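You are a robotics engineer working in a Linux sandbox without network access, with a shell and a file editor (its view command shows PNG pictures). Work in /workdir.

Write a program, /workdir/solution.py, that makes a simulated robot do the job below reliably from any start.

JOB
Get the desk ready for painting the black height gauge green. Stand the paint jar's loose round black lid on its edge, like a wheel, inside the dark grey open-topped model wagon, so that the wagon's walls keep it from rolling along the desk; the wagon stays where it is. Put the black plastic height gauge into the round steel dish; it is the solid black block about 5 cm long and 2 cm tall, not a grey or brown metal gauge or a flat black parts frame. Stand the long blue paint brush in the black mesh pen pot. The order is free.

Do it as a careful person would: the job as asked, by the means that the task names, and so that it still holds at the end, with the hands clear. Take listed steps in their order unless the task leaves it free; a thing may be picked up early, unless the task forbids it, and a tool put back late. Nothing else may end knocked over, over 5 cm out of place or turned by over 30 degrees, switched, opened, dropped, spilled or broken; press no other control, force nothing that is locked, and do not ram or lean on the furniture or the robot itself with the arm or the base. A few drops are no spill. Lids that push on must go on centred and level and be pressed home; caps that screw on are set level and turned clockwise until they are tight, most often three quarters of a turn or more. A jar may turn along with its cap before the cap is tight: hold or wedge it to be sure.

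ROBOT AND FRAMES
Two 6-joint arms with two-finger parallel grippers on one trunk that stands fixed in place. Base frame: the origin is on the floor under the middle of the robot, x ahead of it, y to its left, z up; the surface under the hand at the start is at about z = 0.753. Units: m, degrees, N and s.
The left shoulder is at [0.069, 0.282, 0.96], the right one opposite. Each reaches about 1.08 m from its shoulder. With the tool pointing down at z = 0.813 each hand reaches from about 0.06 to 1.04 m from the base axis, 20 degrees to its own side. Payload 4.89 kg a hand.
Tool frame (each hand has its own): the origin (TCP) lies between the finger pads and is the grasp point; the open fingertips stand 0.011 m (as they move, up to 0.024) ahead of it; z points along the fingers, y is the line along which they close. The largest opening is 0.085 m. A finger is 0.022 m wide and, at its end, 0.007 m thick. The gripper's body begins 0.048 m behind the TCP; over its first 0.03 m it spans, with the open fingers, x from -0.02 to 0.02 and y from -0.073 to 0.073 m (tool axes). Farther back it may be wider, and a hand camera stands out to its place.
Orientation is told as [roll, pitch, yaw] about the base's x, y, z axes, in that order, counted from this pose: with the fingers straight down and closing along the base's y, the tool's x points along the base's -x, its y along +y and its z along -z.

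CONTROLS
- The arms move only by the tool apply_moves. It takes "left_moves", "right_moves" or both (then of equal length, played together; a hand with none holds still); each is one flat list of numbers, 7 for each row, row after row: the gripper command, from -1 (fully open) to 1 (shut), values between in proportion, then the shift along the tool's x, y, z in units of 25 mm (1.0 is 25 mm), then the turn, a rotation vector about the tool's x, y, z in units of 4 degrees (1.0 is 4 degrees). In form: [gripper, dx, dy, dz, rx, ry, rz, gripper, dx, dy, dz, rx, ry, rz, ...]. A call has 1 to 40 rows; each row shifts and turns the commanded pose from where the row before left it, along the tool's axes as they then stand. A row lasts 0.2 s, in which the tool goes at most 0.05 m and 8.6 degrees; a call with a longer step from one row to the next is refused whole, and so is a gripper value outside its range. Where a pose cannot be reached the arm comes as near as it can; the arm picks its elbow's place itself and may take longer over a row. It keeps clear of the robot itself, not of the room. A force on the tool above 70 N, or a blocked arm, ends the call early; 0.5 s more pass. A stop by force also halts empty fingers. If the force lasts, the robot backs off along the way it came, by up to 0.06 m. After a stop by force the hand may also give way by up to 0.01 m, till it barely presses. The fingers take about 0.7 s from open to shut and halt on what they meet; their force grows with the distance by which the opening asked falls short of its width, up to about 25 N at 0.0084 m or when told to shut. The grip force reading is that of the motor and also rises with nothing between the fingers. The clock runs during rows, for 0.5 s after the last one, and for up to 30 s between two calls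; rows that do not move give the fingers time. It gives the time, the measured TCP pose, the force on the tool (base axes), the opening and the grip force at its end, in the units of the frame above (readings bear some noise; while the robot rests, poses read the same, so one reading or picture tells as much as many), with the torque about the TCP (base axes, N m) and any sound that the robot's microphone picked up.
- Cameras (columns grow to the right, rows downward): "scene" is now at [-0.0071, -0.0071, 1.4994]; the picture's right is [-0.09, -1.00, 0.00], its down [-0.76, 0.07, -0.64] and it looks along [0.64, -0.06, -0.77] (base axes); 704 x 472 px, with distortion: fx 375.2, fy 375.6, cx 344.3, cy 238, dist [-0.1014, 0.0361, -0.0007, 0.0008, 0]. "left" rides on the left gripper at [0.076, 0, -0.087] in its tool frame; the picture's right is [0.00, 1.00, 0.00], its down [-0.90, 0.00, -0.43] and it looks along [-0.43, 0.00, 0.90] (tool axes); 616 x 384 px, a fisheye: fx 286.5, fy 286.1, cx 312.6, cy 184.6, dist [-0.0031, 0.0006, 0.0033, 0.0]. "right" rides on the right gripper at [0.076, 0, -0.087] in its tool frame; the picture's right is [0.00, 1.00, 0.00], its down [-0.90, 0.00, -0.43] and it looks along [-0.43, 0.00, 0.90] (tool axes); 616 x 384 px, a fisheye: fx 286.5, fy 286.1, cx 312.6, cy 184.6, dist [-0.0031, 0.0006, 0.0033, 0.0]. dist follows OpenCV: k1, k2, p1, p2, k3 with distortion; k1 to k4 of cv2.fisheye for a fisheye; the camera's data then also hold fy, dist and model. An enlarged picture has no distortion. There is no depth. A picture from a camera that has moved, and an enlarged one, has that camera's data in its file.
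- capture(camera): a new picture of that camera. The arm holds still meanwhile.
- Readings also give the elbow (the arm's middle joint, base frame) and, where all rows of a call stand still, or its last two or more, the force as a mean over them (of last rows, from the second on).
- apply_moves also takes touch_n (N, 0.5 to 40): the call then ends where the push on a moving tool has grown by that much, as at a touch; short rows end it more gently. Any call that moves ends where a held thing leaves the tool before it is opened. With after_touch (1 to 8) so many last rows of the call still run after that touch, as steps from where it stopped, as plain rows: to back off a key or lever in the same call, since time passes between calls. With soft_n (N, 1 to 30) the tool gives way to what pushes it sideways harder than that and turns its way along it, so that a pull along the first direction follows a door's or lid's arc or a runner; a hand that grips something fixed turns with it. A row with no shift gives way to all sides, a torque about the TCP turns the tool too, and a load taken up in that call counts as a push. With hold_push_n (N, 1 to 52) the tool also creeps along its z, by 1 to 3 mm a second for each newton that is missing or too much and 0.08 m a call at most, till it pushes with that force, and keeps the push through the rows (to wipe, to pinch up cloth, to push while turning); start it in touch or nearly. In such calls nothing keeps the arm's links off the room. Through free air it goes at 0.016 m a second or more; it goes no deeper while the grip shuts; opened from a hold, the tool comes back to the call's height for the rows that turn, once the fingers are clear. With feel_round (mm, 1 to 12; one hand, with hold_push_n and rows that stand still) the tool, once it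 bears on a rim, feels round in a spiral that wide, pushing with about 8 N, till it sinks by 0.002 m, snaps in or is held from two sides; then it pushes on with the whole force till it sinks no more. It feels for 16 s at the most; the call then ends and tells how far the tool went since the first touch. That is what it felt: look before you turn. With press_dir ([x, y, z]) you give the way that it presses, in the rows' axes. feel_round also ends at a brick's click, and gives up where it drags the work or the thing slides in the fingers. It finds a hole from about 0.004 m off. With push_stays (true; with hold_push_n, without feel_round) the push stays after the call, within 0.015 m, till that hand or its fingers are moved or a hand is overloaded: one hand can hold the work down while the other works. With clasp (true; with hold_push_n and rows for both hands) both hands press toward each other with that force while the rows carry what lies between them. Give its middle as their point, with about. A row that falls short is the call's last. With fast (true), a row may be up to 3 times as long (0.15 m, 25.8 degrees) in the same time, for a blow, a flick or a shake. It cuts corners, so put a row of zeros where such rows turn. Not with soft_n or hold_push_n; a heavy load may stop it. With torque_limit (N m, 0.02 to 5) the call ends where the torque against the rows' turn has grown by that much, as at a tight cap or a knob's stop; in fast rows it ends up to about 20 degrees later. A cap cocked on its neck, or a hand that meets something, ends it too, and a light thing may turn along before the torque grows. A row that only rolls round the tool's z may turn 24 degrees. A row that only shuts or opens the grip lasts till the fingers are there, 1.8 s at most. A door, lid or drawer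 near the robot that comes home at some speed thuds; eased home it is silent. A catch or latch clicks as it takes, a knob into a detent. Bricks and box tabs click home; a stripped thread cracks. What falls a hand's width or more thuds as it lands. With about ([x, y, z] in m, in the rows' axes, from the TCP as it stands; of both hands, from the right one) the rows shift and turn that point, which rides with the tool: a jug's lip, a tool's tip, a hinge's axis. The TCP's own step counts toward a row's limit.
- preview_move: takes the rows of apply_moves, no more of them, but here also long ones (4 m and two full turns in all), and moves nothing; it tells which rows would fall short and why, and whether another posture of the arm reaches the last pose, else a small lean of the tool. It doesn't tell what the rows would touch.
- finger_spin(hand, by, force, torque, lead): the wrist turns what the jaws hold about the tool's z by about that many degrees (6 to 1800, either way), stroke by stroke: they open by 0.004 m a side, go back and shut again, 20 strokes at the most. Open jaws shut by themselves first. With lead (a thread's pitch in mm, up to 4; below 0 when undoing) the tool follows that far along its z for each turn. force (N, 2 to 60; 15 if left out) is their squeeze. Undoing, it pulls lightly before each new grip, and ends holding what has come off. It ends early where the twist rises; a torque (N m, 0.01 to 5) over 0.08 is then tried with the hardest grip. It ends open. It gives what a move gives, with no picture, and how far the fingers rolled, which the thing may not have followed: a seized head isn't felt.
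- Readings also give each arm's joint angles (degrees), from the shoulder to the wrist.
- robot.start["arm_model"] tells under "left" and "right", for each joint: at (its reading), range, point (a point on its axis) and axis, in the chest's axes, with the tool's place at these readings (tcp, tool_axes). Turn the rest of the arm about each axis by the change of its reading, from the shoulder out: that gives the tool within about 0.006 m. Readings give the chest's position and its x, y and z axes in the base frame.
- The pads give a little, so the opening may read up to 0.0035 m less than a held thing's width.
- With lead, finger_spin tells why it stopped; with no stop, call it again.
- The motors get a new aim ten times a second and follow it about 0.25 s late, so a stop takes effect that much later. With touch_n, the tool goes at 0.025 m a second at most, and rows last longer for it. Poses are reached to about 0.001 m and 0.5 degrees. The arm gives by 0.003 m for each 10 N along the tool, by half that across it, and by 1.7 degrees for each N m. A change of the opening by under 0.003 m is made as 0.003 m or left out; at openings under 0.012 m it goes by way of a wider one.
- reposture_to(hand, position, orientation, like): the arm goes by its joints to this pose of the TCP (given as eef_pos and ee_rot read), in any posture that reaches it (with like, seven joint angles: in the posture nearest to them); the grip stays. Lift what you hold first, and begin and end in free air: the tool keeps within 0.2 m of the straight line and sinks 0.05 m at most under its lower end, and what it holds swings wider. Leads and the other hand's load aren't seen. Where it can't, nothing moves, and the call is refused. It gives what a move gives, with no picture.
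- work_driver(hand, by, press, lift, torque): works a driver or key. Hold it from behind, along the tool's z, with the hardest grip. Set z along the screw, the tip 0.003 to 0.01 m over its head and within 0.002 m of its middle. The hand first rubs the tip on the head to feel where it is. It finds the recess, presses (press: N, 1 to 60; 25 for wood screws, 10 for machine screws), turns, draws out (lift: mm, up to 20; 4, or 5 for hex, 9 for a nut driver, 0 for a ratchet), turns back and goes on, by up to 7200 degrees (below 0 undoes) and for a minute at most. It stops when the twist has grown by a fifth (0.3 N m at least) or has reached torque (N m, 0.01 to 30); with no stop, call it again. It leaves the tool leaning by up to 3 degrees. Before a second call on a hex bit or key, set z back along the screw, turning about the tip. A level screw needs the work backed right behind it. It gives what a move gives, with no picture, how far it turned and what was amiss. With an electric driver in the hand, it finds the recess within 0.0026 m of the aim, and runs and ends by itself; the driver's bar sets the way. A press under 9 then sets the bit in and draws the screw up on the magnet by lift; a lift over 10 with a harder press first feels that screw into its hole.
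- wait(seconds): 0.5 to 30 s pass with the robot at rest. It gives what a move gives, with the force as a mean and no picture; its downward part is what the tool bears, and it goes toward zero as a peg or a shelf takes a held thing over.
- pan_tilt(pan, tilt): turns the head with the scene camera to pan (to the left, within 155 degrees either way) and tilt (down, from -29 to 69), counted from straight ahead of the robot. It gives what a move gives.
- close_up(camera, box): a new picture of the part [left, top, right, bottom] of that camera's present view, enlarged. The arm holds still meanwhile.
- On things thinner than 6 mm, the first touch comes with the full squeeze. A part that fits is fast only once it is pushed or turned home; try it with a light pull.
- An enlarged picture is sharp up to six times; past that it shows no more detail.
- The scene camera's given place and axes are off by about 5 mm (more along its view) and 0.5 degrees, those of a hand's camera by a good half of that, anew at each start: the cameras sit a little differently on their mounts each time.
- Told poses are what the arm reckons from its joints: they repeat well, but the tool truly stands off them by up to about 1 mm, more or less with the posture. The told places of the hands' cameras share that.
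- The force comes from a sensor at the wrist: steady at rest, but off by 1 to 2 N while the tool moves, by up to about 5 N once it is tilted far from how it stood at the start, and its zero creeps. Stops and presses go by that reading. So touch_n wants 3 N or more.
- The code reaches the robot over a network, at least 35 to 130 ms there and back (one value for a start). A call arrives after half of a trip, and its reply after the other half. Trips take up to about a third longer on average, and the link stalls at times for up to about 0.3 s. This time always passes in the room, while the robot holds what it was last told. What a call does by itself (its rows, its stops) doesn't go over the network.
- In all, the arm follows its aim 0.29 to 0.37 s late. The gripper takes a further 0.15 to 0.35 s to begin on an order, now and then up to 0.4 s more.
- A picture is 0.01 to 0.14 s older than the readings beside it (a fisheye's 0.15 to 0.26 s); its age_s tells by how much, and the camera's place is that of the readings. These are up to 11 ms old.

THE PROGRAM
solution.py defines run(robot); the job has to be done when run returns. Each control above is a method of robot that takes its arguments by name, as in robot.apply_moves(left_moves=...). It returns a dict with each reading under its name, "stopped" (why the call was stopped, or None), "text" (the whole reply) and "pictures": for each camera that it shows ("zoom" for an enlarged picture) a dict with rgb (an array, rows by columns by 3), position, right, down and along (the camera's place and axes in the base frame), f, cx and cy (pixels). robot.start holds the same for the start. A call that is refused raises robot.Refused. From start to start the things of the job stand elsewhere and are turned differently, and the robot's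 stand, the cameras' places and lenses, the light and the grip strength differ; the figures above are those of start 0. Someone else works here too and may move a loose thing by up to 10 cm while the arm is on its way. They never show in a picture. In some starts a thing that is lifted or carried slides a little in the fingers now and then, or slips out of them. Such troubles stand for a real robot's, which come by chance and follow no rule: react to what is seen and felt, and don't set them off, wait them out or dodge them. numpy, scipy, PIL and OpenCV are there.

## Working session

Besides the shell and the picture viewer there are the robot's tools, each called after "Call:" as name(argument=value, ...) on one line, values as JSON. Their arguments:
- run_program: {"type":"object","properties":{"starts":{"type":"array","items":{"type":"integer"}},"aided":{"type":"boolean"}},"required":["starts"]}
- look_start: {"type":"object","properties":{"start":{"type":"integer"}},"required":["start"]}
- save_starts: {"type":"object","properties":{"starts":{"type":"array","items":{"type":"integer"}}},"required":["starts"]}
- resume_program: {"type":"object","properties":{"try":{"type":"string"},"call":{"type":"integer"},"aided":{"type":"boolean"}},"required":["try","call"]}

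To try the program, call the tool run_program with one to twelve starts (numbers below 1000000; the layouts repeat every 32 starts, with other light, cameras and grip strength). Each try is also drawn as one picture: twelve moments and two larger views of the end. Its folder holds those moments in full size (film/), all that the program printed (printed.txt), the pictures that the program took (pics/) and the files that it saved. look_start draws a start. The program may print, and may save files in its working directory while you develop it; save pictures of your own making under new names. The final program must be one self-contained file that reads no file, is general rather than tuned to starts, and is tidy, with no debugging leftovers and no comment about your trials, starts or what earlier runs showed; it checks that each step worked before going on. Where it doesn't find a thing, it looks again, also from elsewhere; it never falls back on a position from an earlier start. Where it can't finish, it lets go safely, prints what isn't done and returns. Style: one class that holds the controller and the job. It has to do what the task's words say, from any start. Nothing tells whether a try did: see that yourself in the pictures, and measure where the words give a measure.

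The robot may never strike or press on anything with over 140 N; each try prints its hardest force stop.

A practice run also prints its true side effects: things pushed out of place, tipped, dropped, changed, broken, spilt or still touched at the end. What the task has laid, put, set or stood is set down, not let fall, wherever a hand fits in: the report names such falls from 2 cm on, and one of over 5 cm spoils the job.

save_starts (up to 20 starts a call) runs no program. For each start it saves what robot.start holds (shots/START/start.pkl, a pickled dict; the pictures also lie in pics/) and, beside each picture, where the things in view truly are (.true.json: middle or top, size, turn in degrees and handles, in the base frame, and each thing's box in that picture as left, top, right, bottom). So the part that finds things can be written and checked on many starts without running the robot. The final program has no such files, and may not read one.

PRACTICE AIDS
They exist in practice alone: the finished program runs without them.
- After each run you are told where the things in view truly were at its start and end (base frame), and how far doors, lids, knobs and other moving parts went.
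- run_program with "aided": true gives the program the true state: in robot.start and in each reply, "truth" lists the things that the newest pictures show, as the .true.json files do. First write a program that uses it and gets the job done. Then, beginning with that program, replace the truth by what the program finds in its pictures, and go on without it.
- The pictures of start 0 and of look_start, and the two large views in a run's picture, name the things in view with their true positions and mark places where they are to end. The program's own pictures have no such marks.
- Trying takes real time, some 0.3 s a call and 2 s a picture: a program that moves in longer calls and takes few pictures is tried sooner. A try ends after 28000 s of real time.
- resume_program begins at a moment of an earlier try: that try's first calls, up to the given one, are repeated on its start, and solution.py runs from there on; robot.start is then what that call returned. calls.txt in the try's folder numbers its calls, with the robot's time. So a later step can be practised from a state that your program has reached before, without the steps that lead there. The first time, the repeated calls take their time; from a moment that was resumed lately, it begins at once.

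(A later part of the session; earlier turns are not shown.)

```bash
cd /workdir && ls && ls src dev runs && cat src/a_head.py src/b_motion.py
```

```text
dev
pics
runs
shots
solution.py
src
start0
view
dev:
collect.py
lib.py
mont.py
summ.py
t_cal.py
t_find.py
t_v.py

runs:
002_start0
003_start0
004_start1
005_start0
005_start10
005_start12
005_start13
005_start14
005_start15
005_start17
005_start19
005_start2
005_start4
005_start5
005_start7

src:
a_head.py
b_motion.py
c_calib.py
d_find.py
"""Gets the desk ready for painting: lid into the wagon, gauge into the dish, brush into the pot.

The head camera surveys the desk and the hand cameras measure each thing just before it is
touched. Lengths are in metres and angles in radians, in the base frame unless noted.
A pose is a pair of the TCP's place and the matrix whose columns are the tool's axes.
"""
import itertools

import cv2
import numpy as np
from scipy import ndimage, optimize
from scipy.spatial.transform import Rotation

HANDS = ("left", "right")
SIDE = {"left": 1.0, "right": -1.0}
UP = np.array([0.0, 0.0, 1.0])
FINGERS_DOWN = np.diag([-1.0, 1.0, -1.0])
WIDEST = 0.085
HAND_CAMERA = np.array([0.076, 0.0, -0.087])

DESK = 0.750
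MAT = DESK + 0.003
CLUTTER = DESK + 0.065

LID_RADIUS, LID_THICKNESS = 0.016, 0.011
WAGON_LENGTH, WAGON_WIDTH, WAGON_FLOOR, WAGON_TOP = 0.084, 0.030, DESK + 0.015, DESK + 0.029
GAUGE_LENGTH, GAUGE_WIDTH, GAUGE_HEIGHT = 0.040, 0.018, 0.020
DISH_RADIUS, DISH_FLOOR, DISH_TOP = 0.073, DESK + 0.014, DESK + 0.042
POT_RADIUS, POT_FLOOR, POT_TOP = 0.039, DESK + 0.007, DESK + 0.098
JAR_RADIUS, JAR_TOP = 0.017, DESK + 0.040
BRUSH_LENGTH, BRUSH_HANDLE, BRUSH_RADIUS = 0.225, 0.160, 0.0045


def turn(vector):
    """The rotation matrix of a rotation vector."""
    return cv2.Rodrigues(np.asarray(vector, float))[0]


def turn_between(first, second):
    """The rotation vector that takes the first axes to the second, in the first axes."""
    return Rotation.from_matrix(first.T @ second).as_rotvec()


def wrap(angle, period=2 * np.pi):
    return (angle + period / 2) % period - period / 2


def heading(yaw):
    return np.array([np.cos(yaw), np.sin(yaw), 0.0])


def at(place, z):
    return np.array([place[0], place[1], z])


def apart(first, second):
    """The distance between two places on the desk."""
    return float(np.hypot(first[0] - second[0], first[1] - second[1]))


def tool_axes(yaw, lean=(0.0, 0.0, 0.0)):
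    """The fingers down, turned by yaw and then tilted by the level rotation vector lean."""
    return turn(lean) @ turn(yaw * UP) @ FINGERS_DOWN


def yaw_and_lean(axes):
    hinge = np.cross(-UP, axes[:, 2])
    sine = np.linalg.norm(hinge)
    lean = hinge * np.arctan2(sine, -axes[2, 2]) / max(sine, 1e-9)
    upright = turn(-lean) @ axes @ FINGERS_DOWN
    return np.arctan2(upright[1, 0], upright[0, 0]), lean


def fingertip(opening):
    """How far the fingertips stand ahead of the TCP; they swing forward as they shut."""
    return 0.0572 * np.sqrt(1 - (opening / 0.1143 - 0.094) ** 2) - 0.0327


def project(view, points):
    """The pixels of points in a picture without distortion."""
    local = (np.asarray(points) - view["position"]) @ view["axes"]
    return view["f"] * local[..., :2] / np.maximum(local[..., 2:], 1e-3) + view["centre"]


def cast(view, pixels, z):
    """The points at height z that these pixels show."""
    flat = (np.asarray(pixels, float) - view["centre"]) / view["f"]
    rays = np.concatenate([flat, np.ones_like(flat[..., :1])], -1) @ view["axes"].T
    return view["position"] + rays * (z - view["position"][2]) / rays[..., 2:]


def circle(centre, radius, count=48):
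    angles = np.arange(count) * 2 * np.pi / count
    return np.asarray(centre) + radius * np.stack([np.cos(angles), np.sin(angles), 0 * angles], 1)


class Setback(Exception):
    """A step did not go as planned, so the desk needs a new look."""


class DeskJob:
    """The controller of the two arms and the three cameras, and the job that they do."""

    def __init__(self, robot):
        self.robot = robot
        self.state = robot.start
        self.opening = {hand: WIDEST for hand in HANDS}
        self.load = {hand: None for hand in HANDS}
        self.mount_error = {camera: np.zeros(6) for camera in HANDS + ("scene",)}
        self.head_view = robot.start["pictures"]["scene"]
        self.things = {}

    # ---------------------------------------------------------------- the arms' geometry

    def pose(self, hand):
        angles = Rotation.from_euler("xyz", self.state[hand + "_ee_rot"], degrees=True)
        return np.array(self.state[hand + "_eef_pos"]), angles.as_matrix() @ FINGERS_DOWN

    def joints(self, hand):
        return np.radians(self.state[hand + "_joint angles"])

    def chain(self, hand, joints):
        """The tool's pose at these joint angles, and a point and the axis of each joint."""
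        model = self.robot.start["arm_model"][hand]
        axes = np.array(self.robot.start["chest axes"]).T
        shift = np.array(self.robot.start["chest position"])
        points, hinges = [], []
        for point, axis, angle in zip(model["point"], model["axis"], joints - np.radians(model["at"])):
            points.append(axes @ point + shift)
            hinges.append(axes @ axis)
            swing = turn(hinges[-1] * angle)
            axes, shift = swing @ axes, swing @ (shift - points[-1]) + points[-1]
        pose = axes @ model["tcp"] + shift, axes @ np.array(model["tool_axes"]).T
        return pose, np.array(points), np.array(hinges)

    def follow(self, hand, joints, pose):
        """The joint angles next to the given ones that reach a pose, or None."""
        limits = np.radians(self.robot.start["arm_model"][hand]["range"])
        moving = limits[:, 1] > limits[:, 0]
        solved = joints.copy()
        for _ in range(10):
            (place, axes), points, hinges = self.chain(hand, solved)
            error = np.concatenate([pose[0] - place, 0.3 * axes @ turn_between(axes, pose[1])])
            if np.linalg.norm(error) < 1e-3:
                room = np.minimum(solved - limits[:, 0], limits[:, 1] - solved)[moving]
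                smooth = np.abs(solved - joints).max() < 0.6
                return solved if smooth and room.min() > 0.05 and abs(np.sin(solved[5])) > 0.25 else None
            jacobian = np.vstack([np.cross(hinges, place - points).T, 0.3 * hinges.T])
            solved += jacobian.T @ np.linalg.solve(jacobian @ jacobian.T + 1e-5 * np.eye(6), error)
        return None

    @staticmethod
    def hand_balls(pose, opening, load=None):
        """Balls (x, y, z, radius) that cover the fingers with their load, and the rest of the hand."""
        tip, half = fingertip(opening), opening / 2
        knuckle = np.array([0, half + 0.026, tip - 0.051, 0.015])
        corner = np.array([0, 0.056 + 0.07 * opening, -0.064 - 0.28 * opening, 0.015])
        finger = np.array([[x, half + 0.0035, tip - back, 0.0045] for x in (-0.007, 0.007) for back in (0.0045, 0.018)]
                          + [[0, half + 0.011, tip - 0.03, 0.012], knuckle, (knuckle + corner) / 2, corner])
        fingers = np.vstack([finger, finger * [1, -1, 1, 1]] + ([] if load is None else [load]))
        body = np.array([[0, 0, -0.078, 0.034], [0, 0, -0.11, 0.04], [0, 0, -0.15, 0.042], [0, 0, -0.19, 0.046],
                         [0, 0, -0.245, 0.064], [0.05, 0, -0.125, 0.025], [0.08, 0, -0.102, 0.028]])
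        return [np.column_stack([pose[0] + part[:, :3] @ pose[1].T, part[:, 3]]) for part in (fingers, body)]

    def arm_balls(self, hand, joints):
        """Balls that cover the forearm and the wrist."""
        (place, axes), points, _ = self.chain(hand, joints)
        elbow, first, second, third = points[3], points[4], points[5], place - 0.242 * axes[:, 2]
        forearm = [[*(elbow + share * (first - elbow)), 0.058] for share in np.linspace(0, 0.85, 7)]
        return np.array(forearm + [[*first, 0.064], [*(first + second) / 2, 0.05], [*second, 0.064],
                                   [*(second + third) / 2, 0.05]])

    def whole_arm(self, hand):
        parts = self.hand_balls(self.pose(hand), self.opening[hand], self.load[hand])
        return np.vstack(parts + [self.arm_balls(hand, self.joints(hand))])

    def posts(self, ignore=()):
        """Upright cylinders (x, y, radius, top) that cover the things found so far."""
        posts = [post for name, thing in self.things.items() if name not in ignore for post in thing["posts"]]
        return np.array(posts).reshape(-1, 4)

    @staticmethod
    def gap(fingers, body, posts, others=None):
        """The least clearance of these balls; the body also keeps above the desk's low clutter."""
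        balls = np.vstack([fingers, body])
        gaps = [(body[:, 2] - body[:, 3]).min() - CLUTTER + 0.01]
        if len(posts):
            beside = np.linalg.norm(balls[:, None, :2] - posts[:, :2], axis=2) - posts[:, 2]
            above = balls[:, None, 2] - posts[:, 3]
            gaps.append((np.hypot(np.maximum(beside, 0), np.maximum(above, 0)) - balls[:, 3:]).min())
        if others is not None:
            between = np.linalg.norm(balls[:, None, :3] - others[:, :3], axis=2)
            gaps.append((between - balls[:, 3:] - others[:, 3]).min())
        return min(gaps)

    # ---------------------------------------------------------------- paths

    @staticmethod
    def path(start, goal, step, long_way=False, about=np.zeros(3)):
        """Poses, one a row, that ease from start to goal; the tool point about goes straight."""
        (yaw, lean), (last_yaw, last_lean) = yaw_and_lean(start[1]), yaw_and_lean(goal[1])
        twist = wrap(last_yaw - yaw)
        if long_way:
            twist -= np.copysign(2 * np.pi, twist)
        first, last = start[0] + start[1] @ about, goal[0] + goal[1] @ about
        angle = np.hypot(twist, 1.15 * np.linalg.norm(last_lean - lean))
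        length = np.linalg.norm(last - first) + angle * np.linalg.norm(about)
        count = int(np.ceil(max(length / step, angle / np.radians(7.0), 1e-6)))
        count += count > 1 and step > 0.004
        speeds = np.ones(count)
        if step > 0.004:
            speeds[[0, -1]] = 0.5
        poses = []
        for share in np.cumsum(speeds) / speeds.sum():
            axes = tool_axes(yaw + share * twist, lean + share * (last_lean - lean))
            poses.append((first + share * (last - first) - axes @ about, axes))
        return poses

    def trace(self, hand, joints, poses):
        """The joint angles along these poses, or None where the arm cannot follow."""
        track = []
        for pose in poses:
            joints = self.follow(hand, joints, pose)
            if joints is None:
                return None
            track.append(joints)
        return track

    def route(self, hand, waypoints, step, start=None, about=np.zeros(3)):
        """Poses and joint angles through the waypoints, turning the way that the wrist allows."""
        pose, joints = start or (self.pose(hand), self.joints(hand))
        poses, track = [], []
        for waypoint in waypoints:
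            for long_way in (False, True):
                leg = self.path(pose, waypoint, step, long_way, about)
                angles = self.trace(hand, joints, leg)
                if angles is not None:
                    break
            else:
                return None
            poses, track, pose, joints = poses + leg, track + angles, waypoint, angles[-1]
        return poses, track

    def route_gaps(self, hand, route, opening, load, ignore=()):
        """The clearance at each pose of a route, from the things and from the other arm."""
        posts, others = self.posts(ignore), self.whole_arm(HANDS[hand == "left"])
        gaps = []
        for pose, joints in zip(*route):
            fingers, body = self.hand_balls(pose, opening, load)
            gaps.append(self.gap(fingers, np.vstack([body, self.arm_balls(hand, joints)]), posts, others))
        return np.array(gaps)

    def clear_route(self, hand, goal, ignore=()):
        """The lowest route to a pose that keeps clear of everything, or None."""
        place, axes = start = self.pose(hand)
        step = 0.045 if self.load[hand] is None else 0.025
        here = self.route_gaps(hand, ([start], [self.joints(hand)]), self.opening[hand], self.load[hand], ignore)[0]
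        level = max(place[2], goal[0][2])
        options = [[goal]] + [[(at(place, z), axes), (at(goal[0], z), goal[1]), goal]
                              for z in level + np.array([0.0, 0.03, 0.06, 0.1, 0.15, 0.22])]
        for waypoints in options:
            route = self.route(hand, waypoints, step)
            if route is not None:
                gaps = self.route_gaps(hand, route, self.opening[hand], self.load[hand], ignore)
                if gaps[-1] > 0.003 and gaps.min() > min(0.015, here - 0.002, gaps[-1] - 0.002):
                    return route
        return None

    # ---------------------------------------------------------------- moving

    def command(self, hand):
        return float(np.clip(1 - 2 * self.opening[hand] / WIDEST, -1, 1))

    def rows(self, hand, poses):
        rows, (place, axes) = [], self.pose(hand)
        for next_place, next_axes in poses:
            shift = axes.T @ (next_place - place) / 0.025
            rows += [self.command(hand), *shift.tolist(), *(np.degrees(turn_between(axes, next_axes)) / 4).tolist()]
            place, axes = next_place, next_axes
        return rows

    def play(self, hand, poses, **options):
        """Runs the poses and returns why the robot stopped early, or None."""
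        for first in range(0, len(poses), 40):
            self.state = self.robot.apply_moves(**{hand + "_moves": self.rows(hand, poses[first:first + 40])}, **options)
            if self.state["stopped"]:
                return self.state["stopped"]
        return None

    def drive(self, hand, poses, **options):
        """Runs the poses to their end, lets the arm settle and checks that it arrived."""
        stopped = self.play(hand, poses + poses[-1:] * 2, **options)
        if stopped:
            raise Setback(f"the {hand} hand stopped: {stopped}")
        place, axes = self.pose(hand)
        if np.linalg.norm(place - poses[-1][0]) > 0.006 or np.linalg.norm(turn_between(axes, poses[-1][1])) > 0.05:
            raise Setback(f"the {hand} hand fell short of its pose")

    def move(self, hand, goal, step=0.012, **options):
        self.drive(hand, self.path(self.pose(hand), goal, step), **options)

    def travel(self, hand, *goals, ignore=()):
        """Goes by a clear route to the first of these poses that has one."""
        for goal in goals:
            route = self.clear_route(hand, goal, ignore)
            if route is not None:
                self.drive(hand, route[0])
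                return goal
        raise Setback(f"the {hand} hand has no clear way")

    def feel_down(self, hand, depth):
        """Sinks slowly by depth at the most; tells whether it met something."""
        place, axes = self.pose(hand)
        return self.play(hand, self.path((place, axes), (place - depth * UP, axes), 0.001), touch_n=3.0) is not None

    def grip(self, hand, opening):
        """Drives the fingers to an opening and returns the one that they reached."""
        if opening != self.opening[hand]:
            self.opening[hand] = opening
            self.play(hand, [self.pose(hand)])
        return self.state[hand + "_opening"]

    def park(self, hand):
        """Raises a hand out of the head camera's view and out of the other hand's way."""
        goal = np.array([0.42, 0.40 * SIDE[hand], 1.2]), FINGERS_DOWN
        if np.linalg.norm(self.pose(hand)[0] - goal[0]) > 0.02:
            self.travel(hand, goal)

    # ---------------------------------------------------------------- cameras

    def placed(self, picture, error):
        """A picture's camera, moved by the error of its mount (a shift and a turn in its own axes)."""
        axes = np.column_stack([picture["right"], picture["down"], picture["along"]])
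        return {"position": picture["position"] + axes @ error[:3], "axes": axes @ turn(error[3:]),
                "f": picture["f"], "centre": np.array([picture["cx"], picture["cy"]]), "rgb": picture["rgb"]}

    def live_pixels(self, camera, points):
        """Where points lie in a camera's present, distorted view, and the size of that view."""
        lens = self.robot.start["pictures"][camera]
        if camera == "scene":
            view = self.placed(self.head_view, np.zeros(6))
            local = (points - view["position"]) @ view["axes"]
        else:
            place, axes = self.pose(camera)
            local = ((points - place) @ axes - HAND_CAMERA) @ np.array([[0, -0.903, -0.43], [1, 0, 0], [0, -0.43, 0.903]])
        off_axis = np.maximum(np.linalg.norm(local[:, :2], axis=1, keepdims=True), 1e-9)
        angle = np.minimum(np.arctan2(off_axis, local[:, 2:]), 1.0)
        radius = angle if lens.get("model") == "fisheye" else np.tan(angle)
        radius = radius * (1 + lens["dist"][0] * radius ** 2 + lens["dist"][1] * radius ** 4)
        return lens["f"] * radius * local[:, :2] / off_axis + [lens["cx"], lens["cy"]], lens["rgb"].shape[1::-1]

    def picture(self, camera, points):
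        """An enlarged picture, as the robot gives it, of the part of the view that holds these points."""
        pixels, size = self.live_pixels(camera, np.asarray(points))
        low = np.clip(pixels.min(0), 0, np.array(size) - 40)
        high = np.clip(pixels.max(0), low + 40, size)
        box = [int(value) for value in (*low, *high)]
        return self.robot.close_up(camera=camera, box=box)["pictures"]["zoom"]

    def view(self, camera, points):
        return self.placed(self.picture(camera, points), self.mount_error[camera])

    def aim_head(self, point):
        """Turns the head to a point unless that is near the middle of its view already."""
        ray = point - self.head_view["position"]
        if ray @ self.head_view["along"] < np.cos(0.12) * np.linalg.norm(ray):
            pan, tilt = np.degrees([np.arctan2(ray[1], ray[0]), np.arctan2(-ray[2], np.hypot(*ray[:2]))])
            self.robot.pan_tilt(pan=float(pan), tilt=float(min(tilt, 68)))
            self.state = self.robot.wait(seconds=0.5)
            self.head_view = self.robot.capture(camera="scene")["pictures"]["scene"]
```

```bash
cd /workdir && cat src/c_calib.py src/d_find.py dev/lib.py dev/t_find.py dev/collect.py dev/mont.py
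```

```text
    @staticmethod
    def overhead(view, centre, reach, z, scale):
        """A view as seen from straight above on the plane z: the picture, what of it is valid,
        and the place of its first pixel. Its columns run along x and its rows along y."""
        size = np.ceil(2 * np.broadcast_to(reach, 2) / scale).astype(int)
        origin = at(np.asarray(centre)[:2] - (size - 1) * scale / 2, z)
        plane = np.column_stack([[scale, 0, 0], [0, scale, 0], origin - view["position"]])
        lens = np.array([[view["f"], 0, view["centre"][0]], [0, view["f"], view["centre"][1]], [0, 0, 1]])
        mapping, flags = lens @ view["axes"].T @ plane, cv2.INTER_LINEAR | cv2.WARP_INVERSE_MAP
        shrink = view["f"] * scale / np.linalg.norm(at(centre, z) - view["position"])
        rgb = cv2.GaussianBlur(view["rgb"].astype(np.float32), (0, 0), max(0.4 * shrink, 0.5))
        picture = cv2.warpPerspective(rgb, mapping, tuple(size), flags=flags, borderMode=cv2.BORDER_REPLICATE)
        valid = cv2.warpPerspective(np.ones(rgb.shape[:2], np.float32), mapping, tuple(size), flags=flags) > 0.99
        return picture, valid, origin

    def matches(self, first, second, spot):
        """Pixels at which two views show the same bits of the mat round a spot."""
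        scale, half, search = 0.0005, 20, 44
        grains = []
        for view in (first, second):
            picture, valid, origin = self.overhead(view, spot, 0.11, MAT, scale)
            grey = np.log(picture.mean(2) + 10)
            grain = cv2.GaussianBlur(grey, (0, 0), 1.2) - cv2.GaussianBlur(grey, (0, 0), 5)
            grains.append((np.clip(grain, -0.06, 0.06), valid))
        (grain, valid), (other, other_valid) = grains
        pairs, wide = [], half + search
        for row, column in itertools.product(range(wide, len(grain) - wide, 26), repeat=2):
            patch = np.s_[row - half:row + half + 1, column - half:column + half + 1]
            if not (valid[patch].all() and other_valid[patch].all()):
                continue
            around = other[row - wide:row + wide + 1, column - wide:column + wide + 1]
            score = cv2.matchTemplate(around, grain[patch], cv2.TM_CCOEFF_NORMED)
            _, best, _, (x, y) = cv2.minMaxLoc(score)
            if best > 0.6 and 0 < x < 2 * search and 0 < y < 2 * search:
                fine = [(c - a) / (2 * (2 * b - a - c) + 1e-9) for a, b, c in (score[y, x - 1:x + 2], score[y - 1:y + 2, x])]
                pairs.append([[column, row, 0], [column + x - search + fine[0], row + y - search + fine[1], 0]])
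        points = origin + scale * np.array(pairs).reshape(-1, 2, 3)
        return project(first, points[:, 0]), project(second, points[:, 1])

    def solve_mounts(self, shots, spot):
        """Sets the errors of the cameras' mounts so that all their pictures of the mat agree."""
        cameras = list(self.mount_error)
        spread = np.array([[0.003] * 3 + [0.005] * 3] * 2 + [[0.005] * 3 + [0.009] * 3])
        told = [self.placed(picture, np.zeros(6)) for _, picture in shots]
        pairs = [(a, b, *self.matches(told[a], told[b], spot)) for a, b in itertools.combinations(range(len(told)), 2)]
        pairs = [pair for pair in pairs if len(pair[2]) >= 8]

        def gaps(errors):
            errors = errors.reshape(3, 6) * spread
            views = [self.placed(picture, errors[cameras.index(camera)]) for camera, picture in shots]
            return np.vstack([cast(views[a], here, MAT) - cast(views[b], there, MAT) for a, b, here, there in pairs])

        errors = np.zeros(18)
        for tolerance in (0.008, 0.003, 0.001):
            weights = 60 / np.hypot(1, np.linalg.norm(gaps(errors), axis=1, keepdims=True) / tolerance)
            errors = optimize.least_squares(lambda trial: np.append(gaps(trial)[:, :2] * weights, trial / 3), errors).x
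        self.mount_error = dict(zip(cameras, errors.reshape(3, 6) * spread))
        return len(pairs), [len(p[2]) for p in pairs], 1000*np.median(np.linalg.norm(gaps(errors), axis=1))

    # ---------------------------------------------------------------- finding things

    def hidden(self, view):
        """Which pixels of a view the robot itself covers."""
        balls = np.vstack([self.whole_arm(hand) for hand in HANDS])
        offsets, radii = balls[:, :3] - view["position"], balls[:, 3] + 0.002
        height, width = view["rgb"].shape[:2]
        pixels = np.stack(np.meshgrid(np.arange(2, width, 4), np.arange(2, height, 4)), -1)
        rays = np.dstack([(pixels - view["centre"]) / view["f"], np.ones(pixels.shape[:2])]) @ view["axes"].T
        rays /= np.linalg.norm(rays, axis=2, keepdims=True)
        tangent = (offsets ** 2).sum(1) - radii ** 2
        outside = tangent > 0.02 ** 2
        covered = (rays @ offsets[outside].T > np.sqrt(tangent[outside])).any(2).astype(np.uint8)
        return cv2.resize(cv2.dilate(covered, np.ones((3, 3))), (width, height), interpolation=cv2.INTER_NEAREST) > 0

    @staticmethod
    def features(view, spot):
        """Maps of how black, blue, green and light each pixel is, for things near a spot."""
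        pixel = (spot - view["position"]) @ view["axes"][:, 2] / view["f"]
        rgb = cv2.GaussianBlur(view["rgb"].astype(np.float32), (0, 0), max(0.0003 / pixel, 0.6))
        red, green, blue = rgb.transpose(2, 0, 1)
        coarse = cv2.resize(red, None, fx=pixel / 0.004, fy=pixel / 0.004, interpolation=cv2.INTER_AREA)
        ground = cv2.resize(ndimage.median_filter(coarse, 35, mode="mirror"), red.shape[::-1])
        greenness = np.clip(((green - np.maximum(red, blue)) / (green + 15) - 0.12) / 0.15, 0, 1)
        blueness = np.clip(((blue - red) / (blue + red + 20) - 0.04) / 0.16, 0, 1)
        woodness = np.clip(((red - blue) / (red + blue + 10) - 0.2) / 0.15, 0, 1)
        black = np.clip((0.8 - red / (ground + 1)) / 0.3, 0, 1) * (1 - woodness) * (1 - greenness)
        size = 2 * int(0.004 / pixel) + 1
        solid = cv2.morphologyEx(black, cv2.MORPH_CLOSE, cv2.getStructuringElement(cv2.MORPH_ELLIPSE, (size, size)))
        maps = {"black": black, "solid": solid, "blue": blueness, "green": greenness, "wood": woodness,
                "light": np.log(rgb.mean(2) + 15)}
        for values in maps.values():
            values[view["hidden"]] = np.nan
        return {name: np.pad(values, 1, constant_values=np.nan) for name, values in maps.items()}

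    @staticmethod
    def sample(view, feature, points):
        """A feature at points in space; not a number where they are out of sight."""
        values = view["maps"][feature]
        pixels = (project(view, points) + 1.5).astype(np.int32)
        return values[np.clip(pixels[..., 1], 0, len(values) - 1), np.clip(pixels[..., 0], 0, values.shape[1] - 1)]

    @staticmethod
    def average(values):
        """The mean over the last axis, marked down where less than two thirds are in sight."""
        return np.nansum(values, -1) / np.maximum(np.isfinite(values).sum(-1), values.shape[-1] * 2 / 3)

    @staticmethod
    def spread(places, points, shifted=True):
        """Points given in a thing's own axes, for each of its places (x, y, yaw)."""
        x, y, yaw = places.T[:, :, None].astype(np.float32) * np.array([shifted, shifted, 1])[:, None, None]
        along, across, up = np.asarray(points, np.float32).T
        return np.stack([x + np.cos(yaw) * along - np.sin(yaw) * across,
                         y + np.sin(yaw) * along + np.cos(yaw) * across, up + 0 * x], -1)

    @staticmethod
    def outline(length, width=None):
        """Points round a rectangle, or round a circle of that diameter, and their outward normals."""
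        if width is None:
            normals = circle(np.zeros(3), 1.0, 32)
            return normals * length / 2, normals
        sides = [[(t * length, s * width / 2, 0), (0, s, 0)] for s in (-1, 1) for t in np.linspace(-0.43, 0.43, 10)]
        ends = [[(s * length / 2, t * width, 0), (s, 0, 0)] for s in (-1, 1) for t in np.linspace(-0.33, 0.33, 4)]
        return np.array(sides + ends).transpose(1, 0, 2)

    def block_score(self, view, feature, places, outline, foot, top, blur):
        """How well an upright block with that outline is filled with a feature and stands free of it."""
        edge, normals = self.spread(places, outline[0]), self.spread(places, outline[1], False)
        edge[..., 2] = np.where(((view["position"] - edge) * normals).sum(-1) > 0, foot, top)
        core = self.sample(view, feature, self.spread(places, outline[0][::2] * 0.45 + (foot + top) / 2 * UP))
        inside, outside, farther = (self.sample(view, feature, edge + normals * d) for d in (-blur, blur, 0.007))
        return self.average(0.6 * (inside - outside) - 0.4 * farther) + 0.4 * self.average(core)

    def lid_score(self, view, places, blur):
        return self.block_score(view, "black", places, self.outline(2 * LID_RADIUS), DESK, DESK + LID_THICKNESS, blur)

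    def gauge_score(self, view, places, blur, floor=MAT):
        outline = self.outline(GAUGE_LENGTH - 0.005, GAUGE_WIDTH - 0.003)
        score = self.block_score(view, "solid", places, outline, floor + 0.002, floor + 0.017, max(blur, 0.003))
        return score

    def jar_score(self, view, places, blur):
        return self.block_score(view, "green", places, self.outline(0.024), JAR_TOP - 0.015, JAR_TOP, max(blur, 0.003))

    def wagon_score(self, view, places, blur):
        body = self.outline(WAGON_LENGTH + 0.002, WAGON_WIDTH + 0.002)
        score = self.block_score(view, "solid", places, body, DESK + 0.008, WAGON_TOP, max(blur, 0.004))
        edge, normals = self.outline(WAGON_LENGTH - 0.002, WAGON_WIDTH - 0.002)
        walls, inside = (self.sample(view, "light", self.spread(places, edge + normals * d + WAGON_TOP * UP))
                         for d in (0.0007, -max(blur, 0.0007)))
        return 0.6 * score + 0.4 * self.average(np.clip((walls - inside) / 0.6, -1, 1))

    def pot_score(self, view, places, blur):
        def ring(radius, z):
            return self.spread(places, circle(z * UP, radius, 32))
        rim, outside, inside = (self.sample(view, "black", ring(POT_RADIUS + d, POT_TOP))
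                                for d in (0, 0.003 + blur, -0.003 - blur))
        floor = self.sample(view, "black", ring(0.6 * POT_RADIUS, POT_FLOOR))
        beside = self.sample(view, "black", ring(POT_RADIUS + 0.012, POT_FLOOR))
        return 0.7 * self.average(rim - (outside + inside) / 2) + 0.5 * self.average(floor - beside)

    def dish_score(self, view, places, blur):
        def edge(radius, z):
            steps = np.array([-1.0, 0.0, 1.0]) * max(blur, 0.0015)
            lights = [self.sample(view, "light", self.spread(places, circle(z * UP, radius + d))) for d in steps]
            return self.average(np.minimum(np.ptp(lights, axis=0) / 0.4, 1))
        floor, around = (self.average(self.sample(view, "wood", self.spread(places, circle(z * UP, radius, 24))))
                         for radius, z in ((0.03, DISH_FLOOR), (DISH_RADIUS + 0.02, DESK)))
        plain = self.average(1 - self.sample(view, "solid", self.spread(places, circle(DISH_FLOOR * UP, 0.04, 16))))
        return edge(DISH_RADIUS, DISH_TOP) - edge(DISH_RADIUS + 0.012, DISH_TOP) + 0.3 * (around - floor + plain - 1)

    def search(self, view, name, centre, reach, step=0.004, keep=6):
        """The best places (score, x, y, yaw) of a thing within reach of a centre, the best first."""
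        feature, height, period = {"lid": ("black", DESK + 0.006, 0), "gauge": ("solid", MAT + 0.01, np.pi),
                                   "wagon": ("solid", WAGON_FLOOR + 0.005, np.pi), "jar": ("green", JAR_TOP - 0.006, 0),
                                   "pot": ("solid", POT_FLOOR, 0), "dish": (None, DISH_FLOOR, 0)}[name]
        score = getattr(self, name + "_score")
        spans = [middle + np.arange(-span, span + 1e-6, step) for middle, span in zip(centre, np.broadcast_to(reach, 2))]
        grid = np.stack(np.meshgrid(*spans, [height]), -1).reshape(-1, 3)
        grid = grid[self.sample(view, feature, grid) > 0.4 if feature else self.sample(view, "wood", grid) < 0.9]
        yaws = np.arange(0, period or 0.1, np.pi / 15)
        places = np.column_stack([np.repeat(grid[:, :2], len(yaws), 0), np.tile(yaws, len(grid))])
        scores = np.concatenate([[]] + [score(view, places[i:i + 5000], step) for i in range(0, len(places), 5000)])
        offsets = np.array(list(itertools.product(range(-2, 3), range(-2, 3), range(-2, 3) if period else [0])))
        found = []
        while len(found) < keep and len(scores):
            place = places[scores.argmax()]
            rest = np.linalg.norm(places[:, :2] - place[:2], axis=1) > 0.015
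            places, scores = places[rest], scores[rest]
            for fine in (0.002, 0.001, 0.0004):
                trials = place + offsets * [fine, fine, 25 * fine]
                values = score(view, trials, 1.6 * fine)
                place = trials[values >= values.max() - 0.005].mean(0)
            found.append((float(values.max()), *place))
        return sorted(found, reverse=True)

import glob,pickle,os,sys,time,re
import numpy as np, cv2
np.set_printoptions(precision=4,suppress=True,linewidth=200)
src=''.join(open(f).read() for f in sorted(glob.glob('/workdir/src/*.py')))
exec(compile(src,'sol','exec'),globals())
class FR:
    def __init__(s,n): s.start=pickle.load(open(f'/workdir/shots/{n%32}/start.pkl','rb'))
def sets(only=None):
    for d in sorted(glob.glob('/workdir/runs/00[45]_start*'),key=lambda d:int(d.split('start')[1])):
        n=int(d.split('start')[1])
        if only and n not in only: continue
        T,data=pickle.load(open(d+'/data.pkl','rb'))
        j=DeskJob(FR(n))
        if os.path.exists(d+'/cal.pkl'): j.mount_error=pickle.load(open(d+'/cal.pkl','rb'))
        yield n,d,j,T,data
def C(T,n): return np.array(T[n].get('centre',T[n].get('top')))
def mont(ims,cols,out):
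    h=max(i.shape[0] for i in ims); w=max(i.shape[1] for i in ims)
    ims=[np.clip(i,0,255).astype(np.uint8) for i in ims]
    ims=[np.dstack([i]*3) if i.ndim==2 else i for i in ims]
    ims=[np.pad(i,((0,h-i.shape[0]+2),(0,w-i.shape[1]+2),(0,0))) for i in ims]
    while len(ims)%cols: ims.append(np.zeros_like(ims[0]))
    cv2.imwrite('/workdir/view/'+out,np.vstack([np.hstack(ims[k:k+cols]) for k in range(0,len(ims),cols)])[...,::-1])
NAMES={'lid':'green paint lid','gauge':'black height gauge','wagon':'open wagon floor','pot':'pen pot','dish':'dish','jar':'green paint jar','brush':'art brush'}
def mkview(j,cam,p,pose,opening,spot):
    v=j.placed(p,j.mount_error[cam])
    if cam=='scene': v['hidden']=np.zeros(p['rgb'].shape[:2],bool)
    else:
        j.whole_arm=lambda h: np.vstack(j.hand_balls(pose,opening))
        v['hidden']=j.hidden(v)
    v['maps']=j.features(v,spot); return v
from lib import *
names=sys.argv[1].split(',')
for name in names:
  print('==',name)
  for n,d,j,T,data in sets():
    if NAMES[name] not in T: continue
    c=C(T,NAMES[name]); yaw=np.radians(T[NAMES[name]]['yaw']); out=f'{n:2d} '
    def fmt(f): return '%.2f(%+.1f,%+.1f,%+.0f)'%(f[0],(f[1]-c[0])*1e3,(f[2]-c[1])*1e3,np.degrees(wrap(f[3]-yaw,np.pi)) if name in('gauge','wagon') else 0)
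    al=[]; t=time.time()
    for (tag,cam,p,pose,op),y in zip(data[:3],(0.36,0,-0.36)):
        v=mkview(j,cam,p,pose,op,np.array([0.6,y,DESK])); al+=j.search(v,name,(0.62,y),(0.34,0.3))
    al.sort(reverse=True); good=[f for f in al if apart(f[1:3],c)<0.02]; bad=[f for f in al if apart(f[1:3],c)>=0.02]
    out+=(fmt(good[0]) if good else 'MISS')+' | bad '+('%.2f@%.2f,%.2f'%bad[0][:3] if bad else '-')+' %.1fs |'%(time.time()-t)
    for tag,cam,p,pose,op in data:
        if tag==NAMES[name]:
            v=mkview(j,cam,p,pose,op,c); f=j.search(v,name,c[:2]+[0.005,0.007],0.05,keep=2)
            out+=' '+cam[0]+(fmt(f[0]) if f else 'MISS')
    print(out)

import pickle, json
def run(robot):
    j=DeskJob(robot); T={}; data=[]
    def upd(r):
        for t in r.get('truth',[]): T[t['name']]=t
    upd(robot.start)
    cu=robot.close_up
    class Rb:
        def __getattr__(s,n):
            f=getattr(robot,n)
            if n in('start','Refused'): return f
            def g(**k):
                r=f(**k); upd(r); return r
            return g
    j.robot=Rb()
    def shot(tag,cam,pts):
        p=j.picture(cam,pts); data.append((tag,cam,p,j.pose(cam) if cam!='scene' else None,j.opening.get(cam)))
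    for h in HANDS: j.park(h)
    j.aim_head(np.array([0.53,0,DESK]))
    for y in (0.36,0,-0.36):
        shot('tile','scene',[[x,y+d*(0.26+0.2*(x-0.28)),DESK] for x in (0.28,0.95) for d in (-1,1)])
    C=lambda n: np.array(T[n].get('centre',T[n].get('top')))
    for n,r in (('black height gauge',.07),('green paint lid',.07),('open wagon floor',.09),('pen pot',.12),('dish',.12),('art brush',.16)):
        shot(n,'scene',circle(C(n),r))
    spot=at(C('black height gauge'),MAT); spot=np.array([C('green paint lid')[0]+0.34,C('green paint lid')[1]-0.05,MAT])
    shot('cal','scene',circle(spot,0.12))
    pot=C('pen pot'); j.things['pot']={'posts':[[pot[0],pot[1],0.042,POT_TOP]]}
    def hover(h,n,z,yaw,r,tag=None):
        c=C(n); j.travel(h,*[(at(c,z),tool_axes(yaw+k)) for k in (0,np.pi)]); shot(tag or n,h,circle(c,r))
    for h in ('right','left'):
        for yaw,z in ((-1.2,0.12),(0,0.2),(1.2,0.12)):
            j.travel(h,(at(spot,MAT+z),tool_axes(yaw))); shot('cal',h,circle(spot,0.09))
        if h=='right':
            yaw=wrap(np.radians(T['black height gauge']['yaw']),np.pi)
            hover(h,'black height gauge',0.87,0,0.07); j.grip(h,0.042)
            hover(h,'black height gauge',0.825,yaw,0.045); j.grip(h,WIDEST)
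            hover(h,'green paint lid',0.87,0,0.07); j.grip(h,0.05)
            hover(h,'green paint lid',0.82,1.0,0.04); j.grip(h,0.018)
            hover(h,'dish',0.88,0,0.11); j.grip(h,WIDEST)
        else:
            j.grip(h,0.011); hover(h,'open wagon floor',0.87,wrap(np.radians(T['open wagon floor']['yaw']),np.pi),0.07); j.grip(h,WIDEST)
            hover(h,'open wagon floor',0.90,0.3,0.08)
            hover(h,'art brush',0.93,wrap(np.radians(T['art brush']['yaw']),np.pi),0.14)
            j.grip(h,0.009); hover(h,'pen pot',0.96,0,0.1)
        j.park(h)
    pickle.dump((T,data),open('data.pkl','wb'))
import sys,cv2,numpy as np
out=sys.argv[1]; cols=int(sys.argv[2]); h=int(sys.argv[3]); fs=sys.argv[4:]
ims=[cv2.imread(f) for f in fs]
ims=[cv2.resize(i,(int(i.shape[1]*h/i.shape[0]),h),interpolation=cv2.INTER_AREA) for i in ims]
w=max(i.shape[1] for i in ims)
ims=[np.pad(i,((0,0),(0,w-i.shape[1]),(0,0))) for i in ims]
for i,f in zip(ims,fs): cv2.putText(i,f.replace('runs/','').replace('pics/','').replace('.png','')[-28:],(3,12),0,0.4,(0,255,255),1)
while len(ims)%cols: ims.append(np.zeros_like(ims[0]))
cv2.imwrite(out,np.vstack([np.hstack(ims[k:k+cols]) for k in range(0,len(ims),cols)]))
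```

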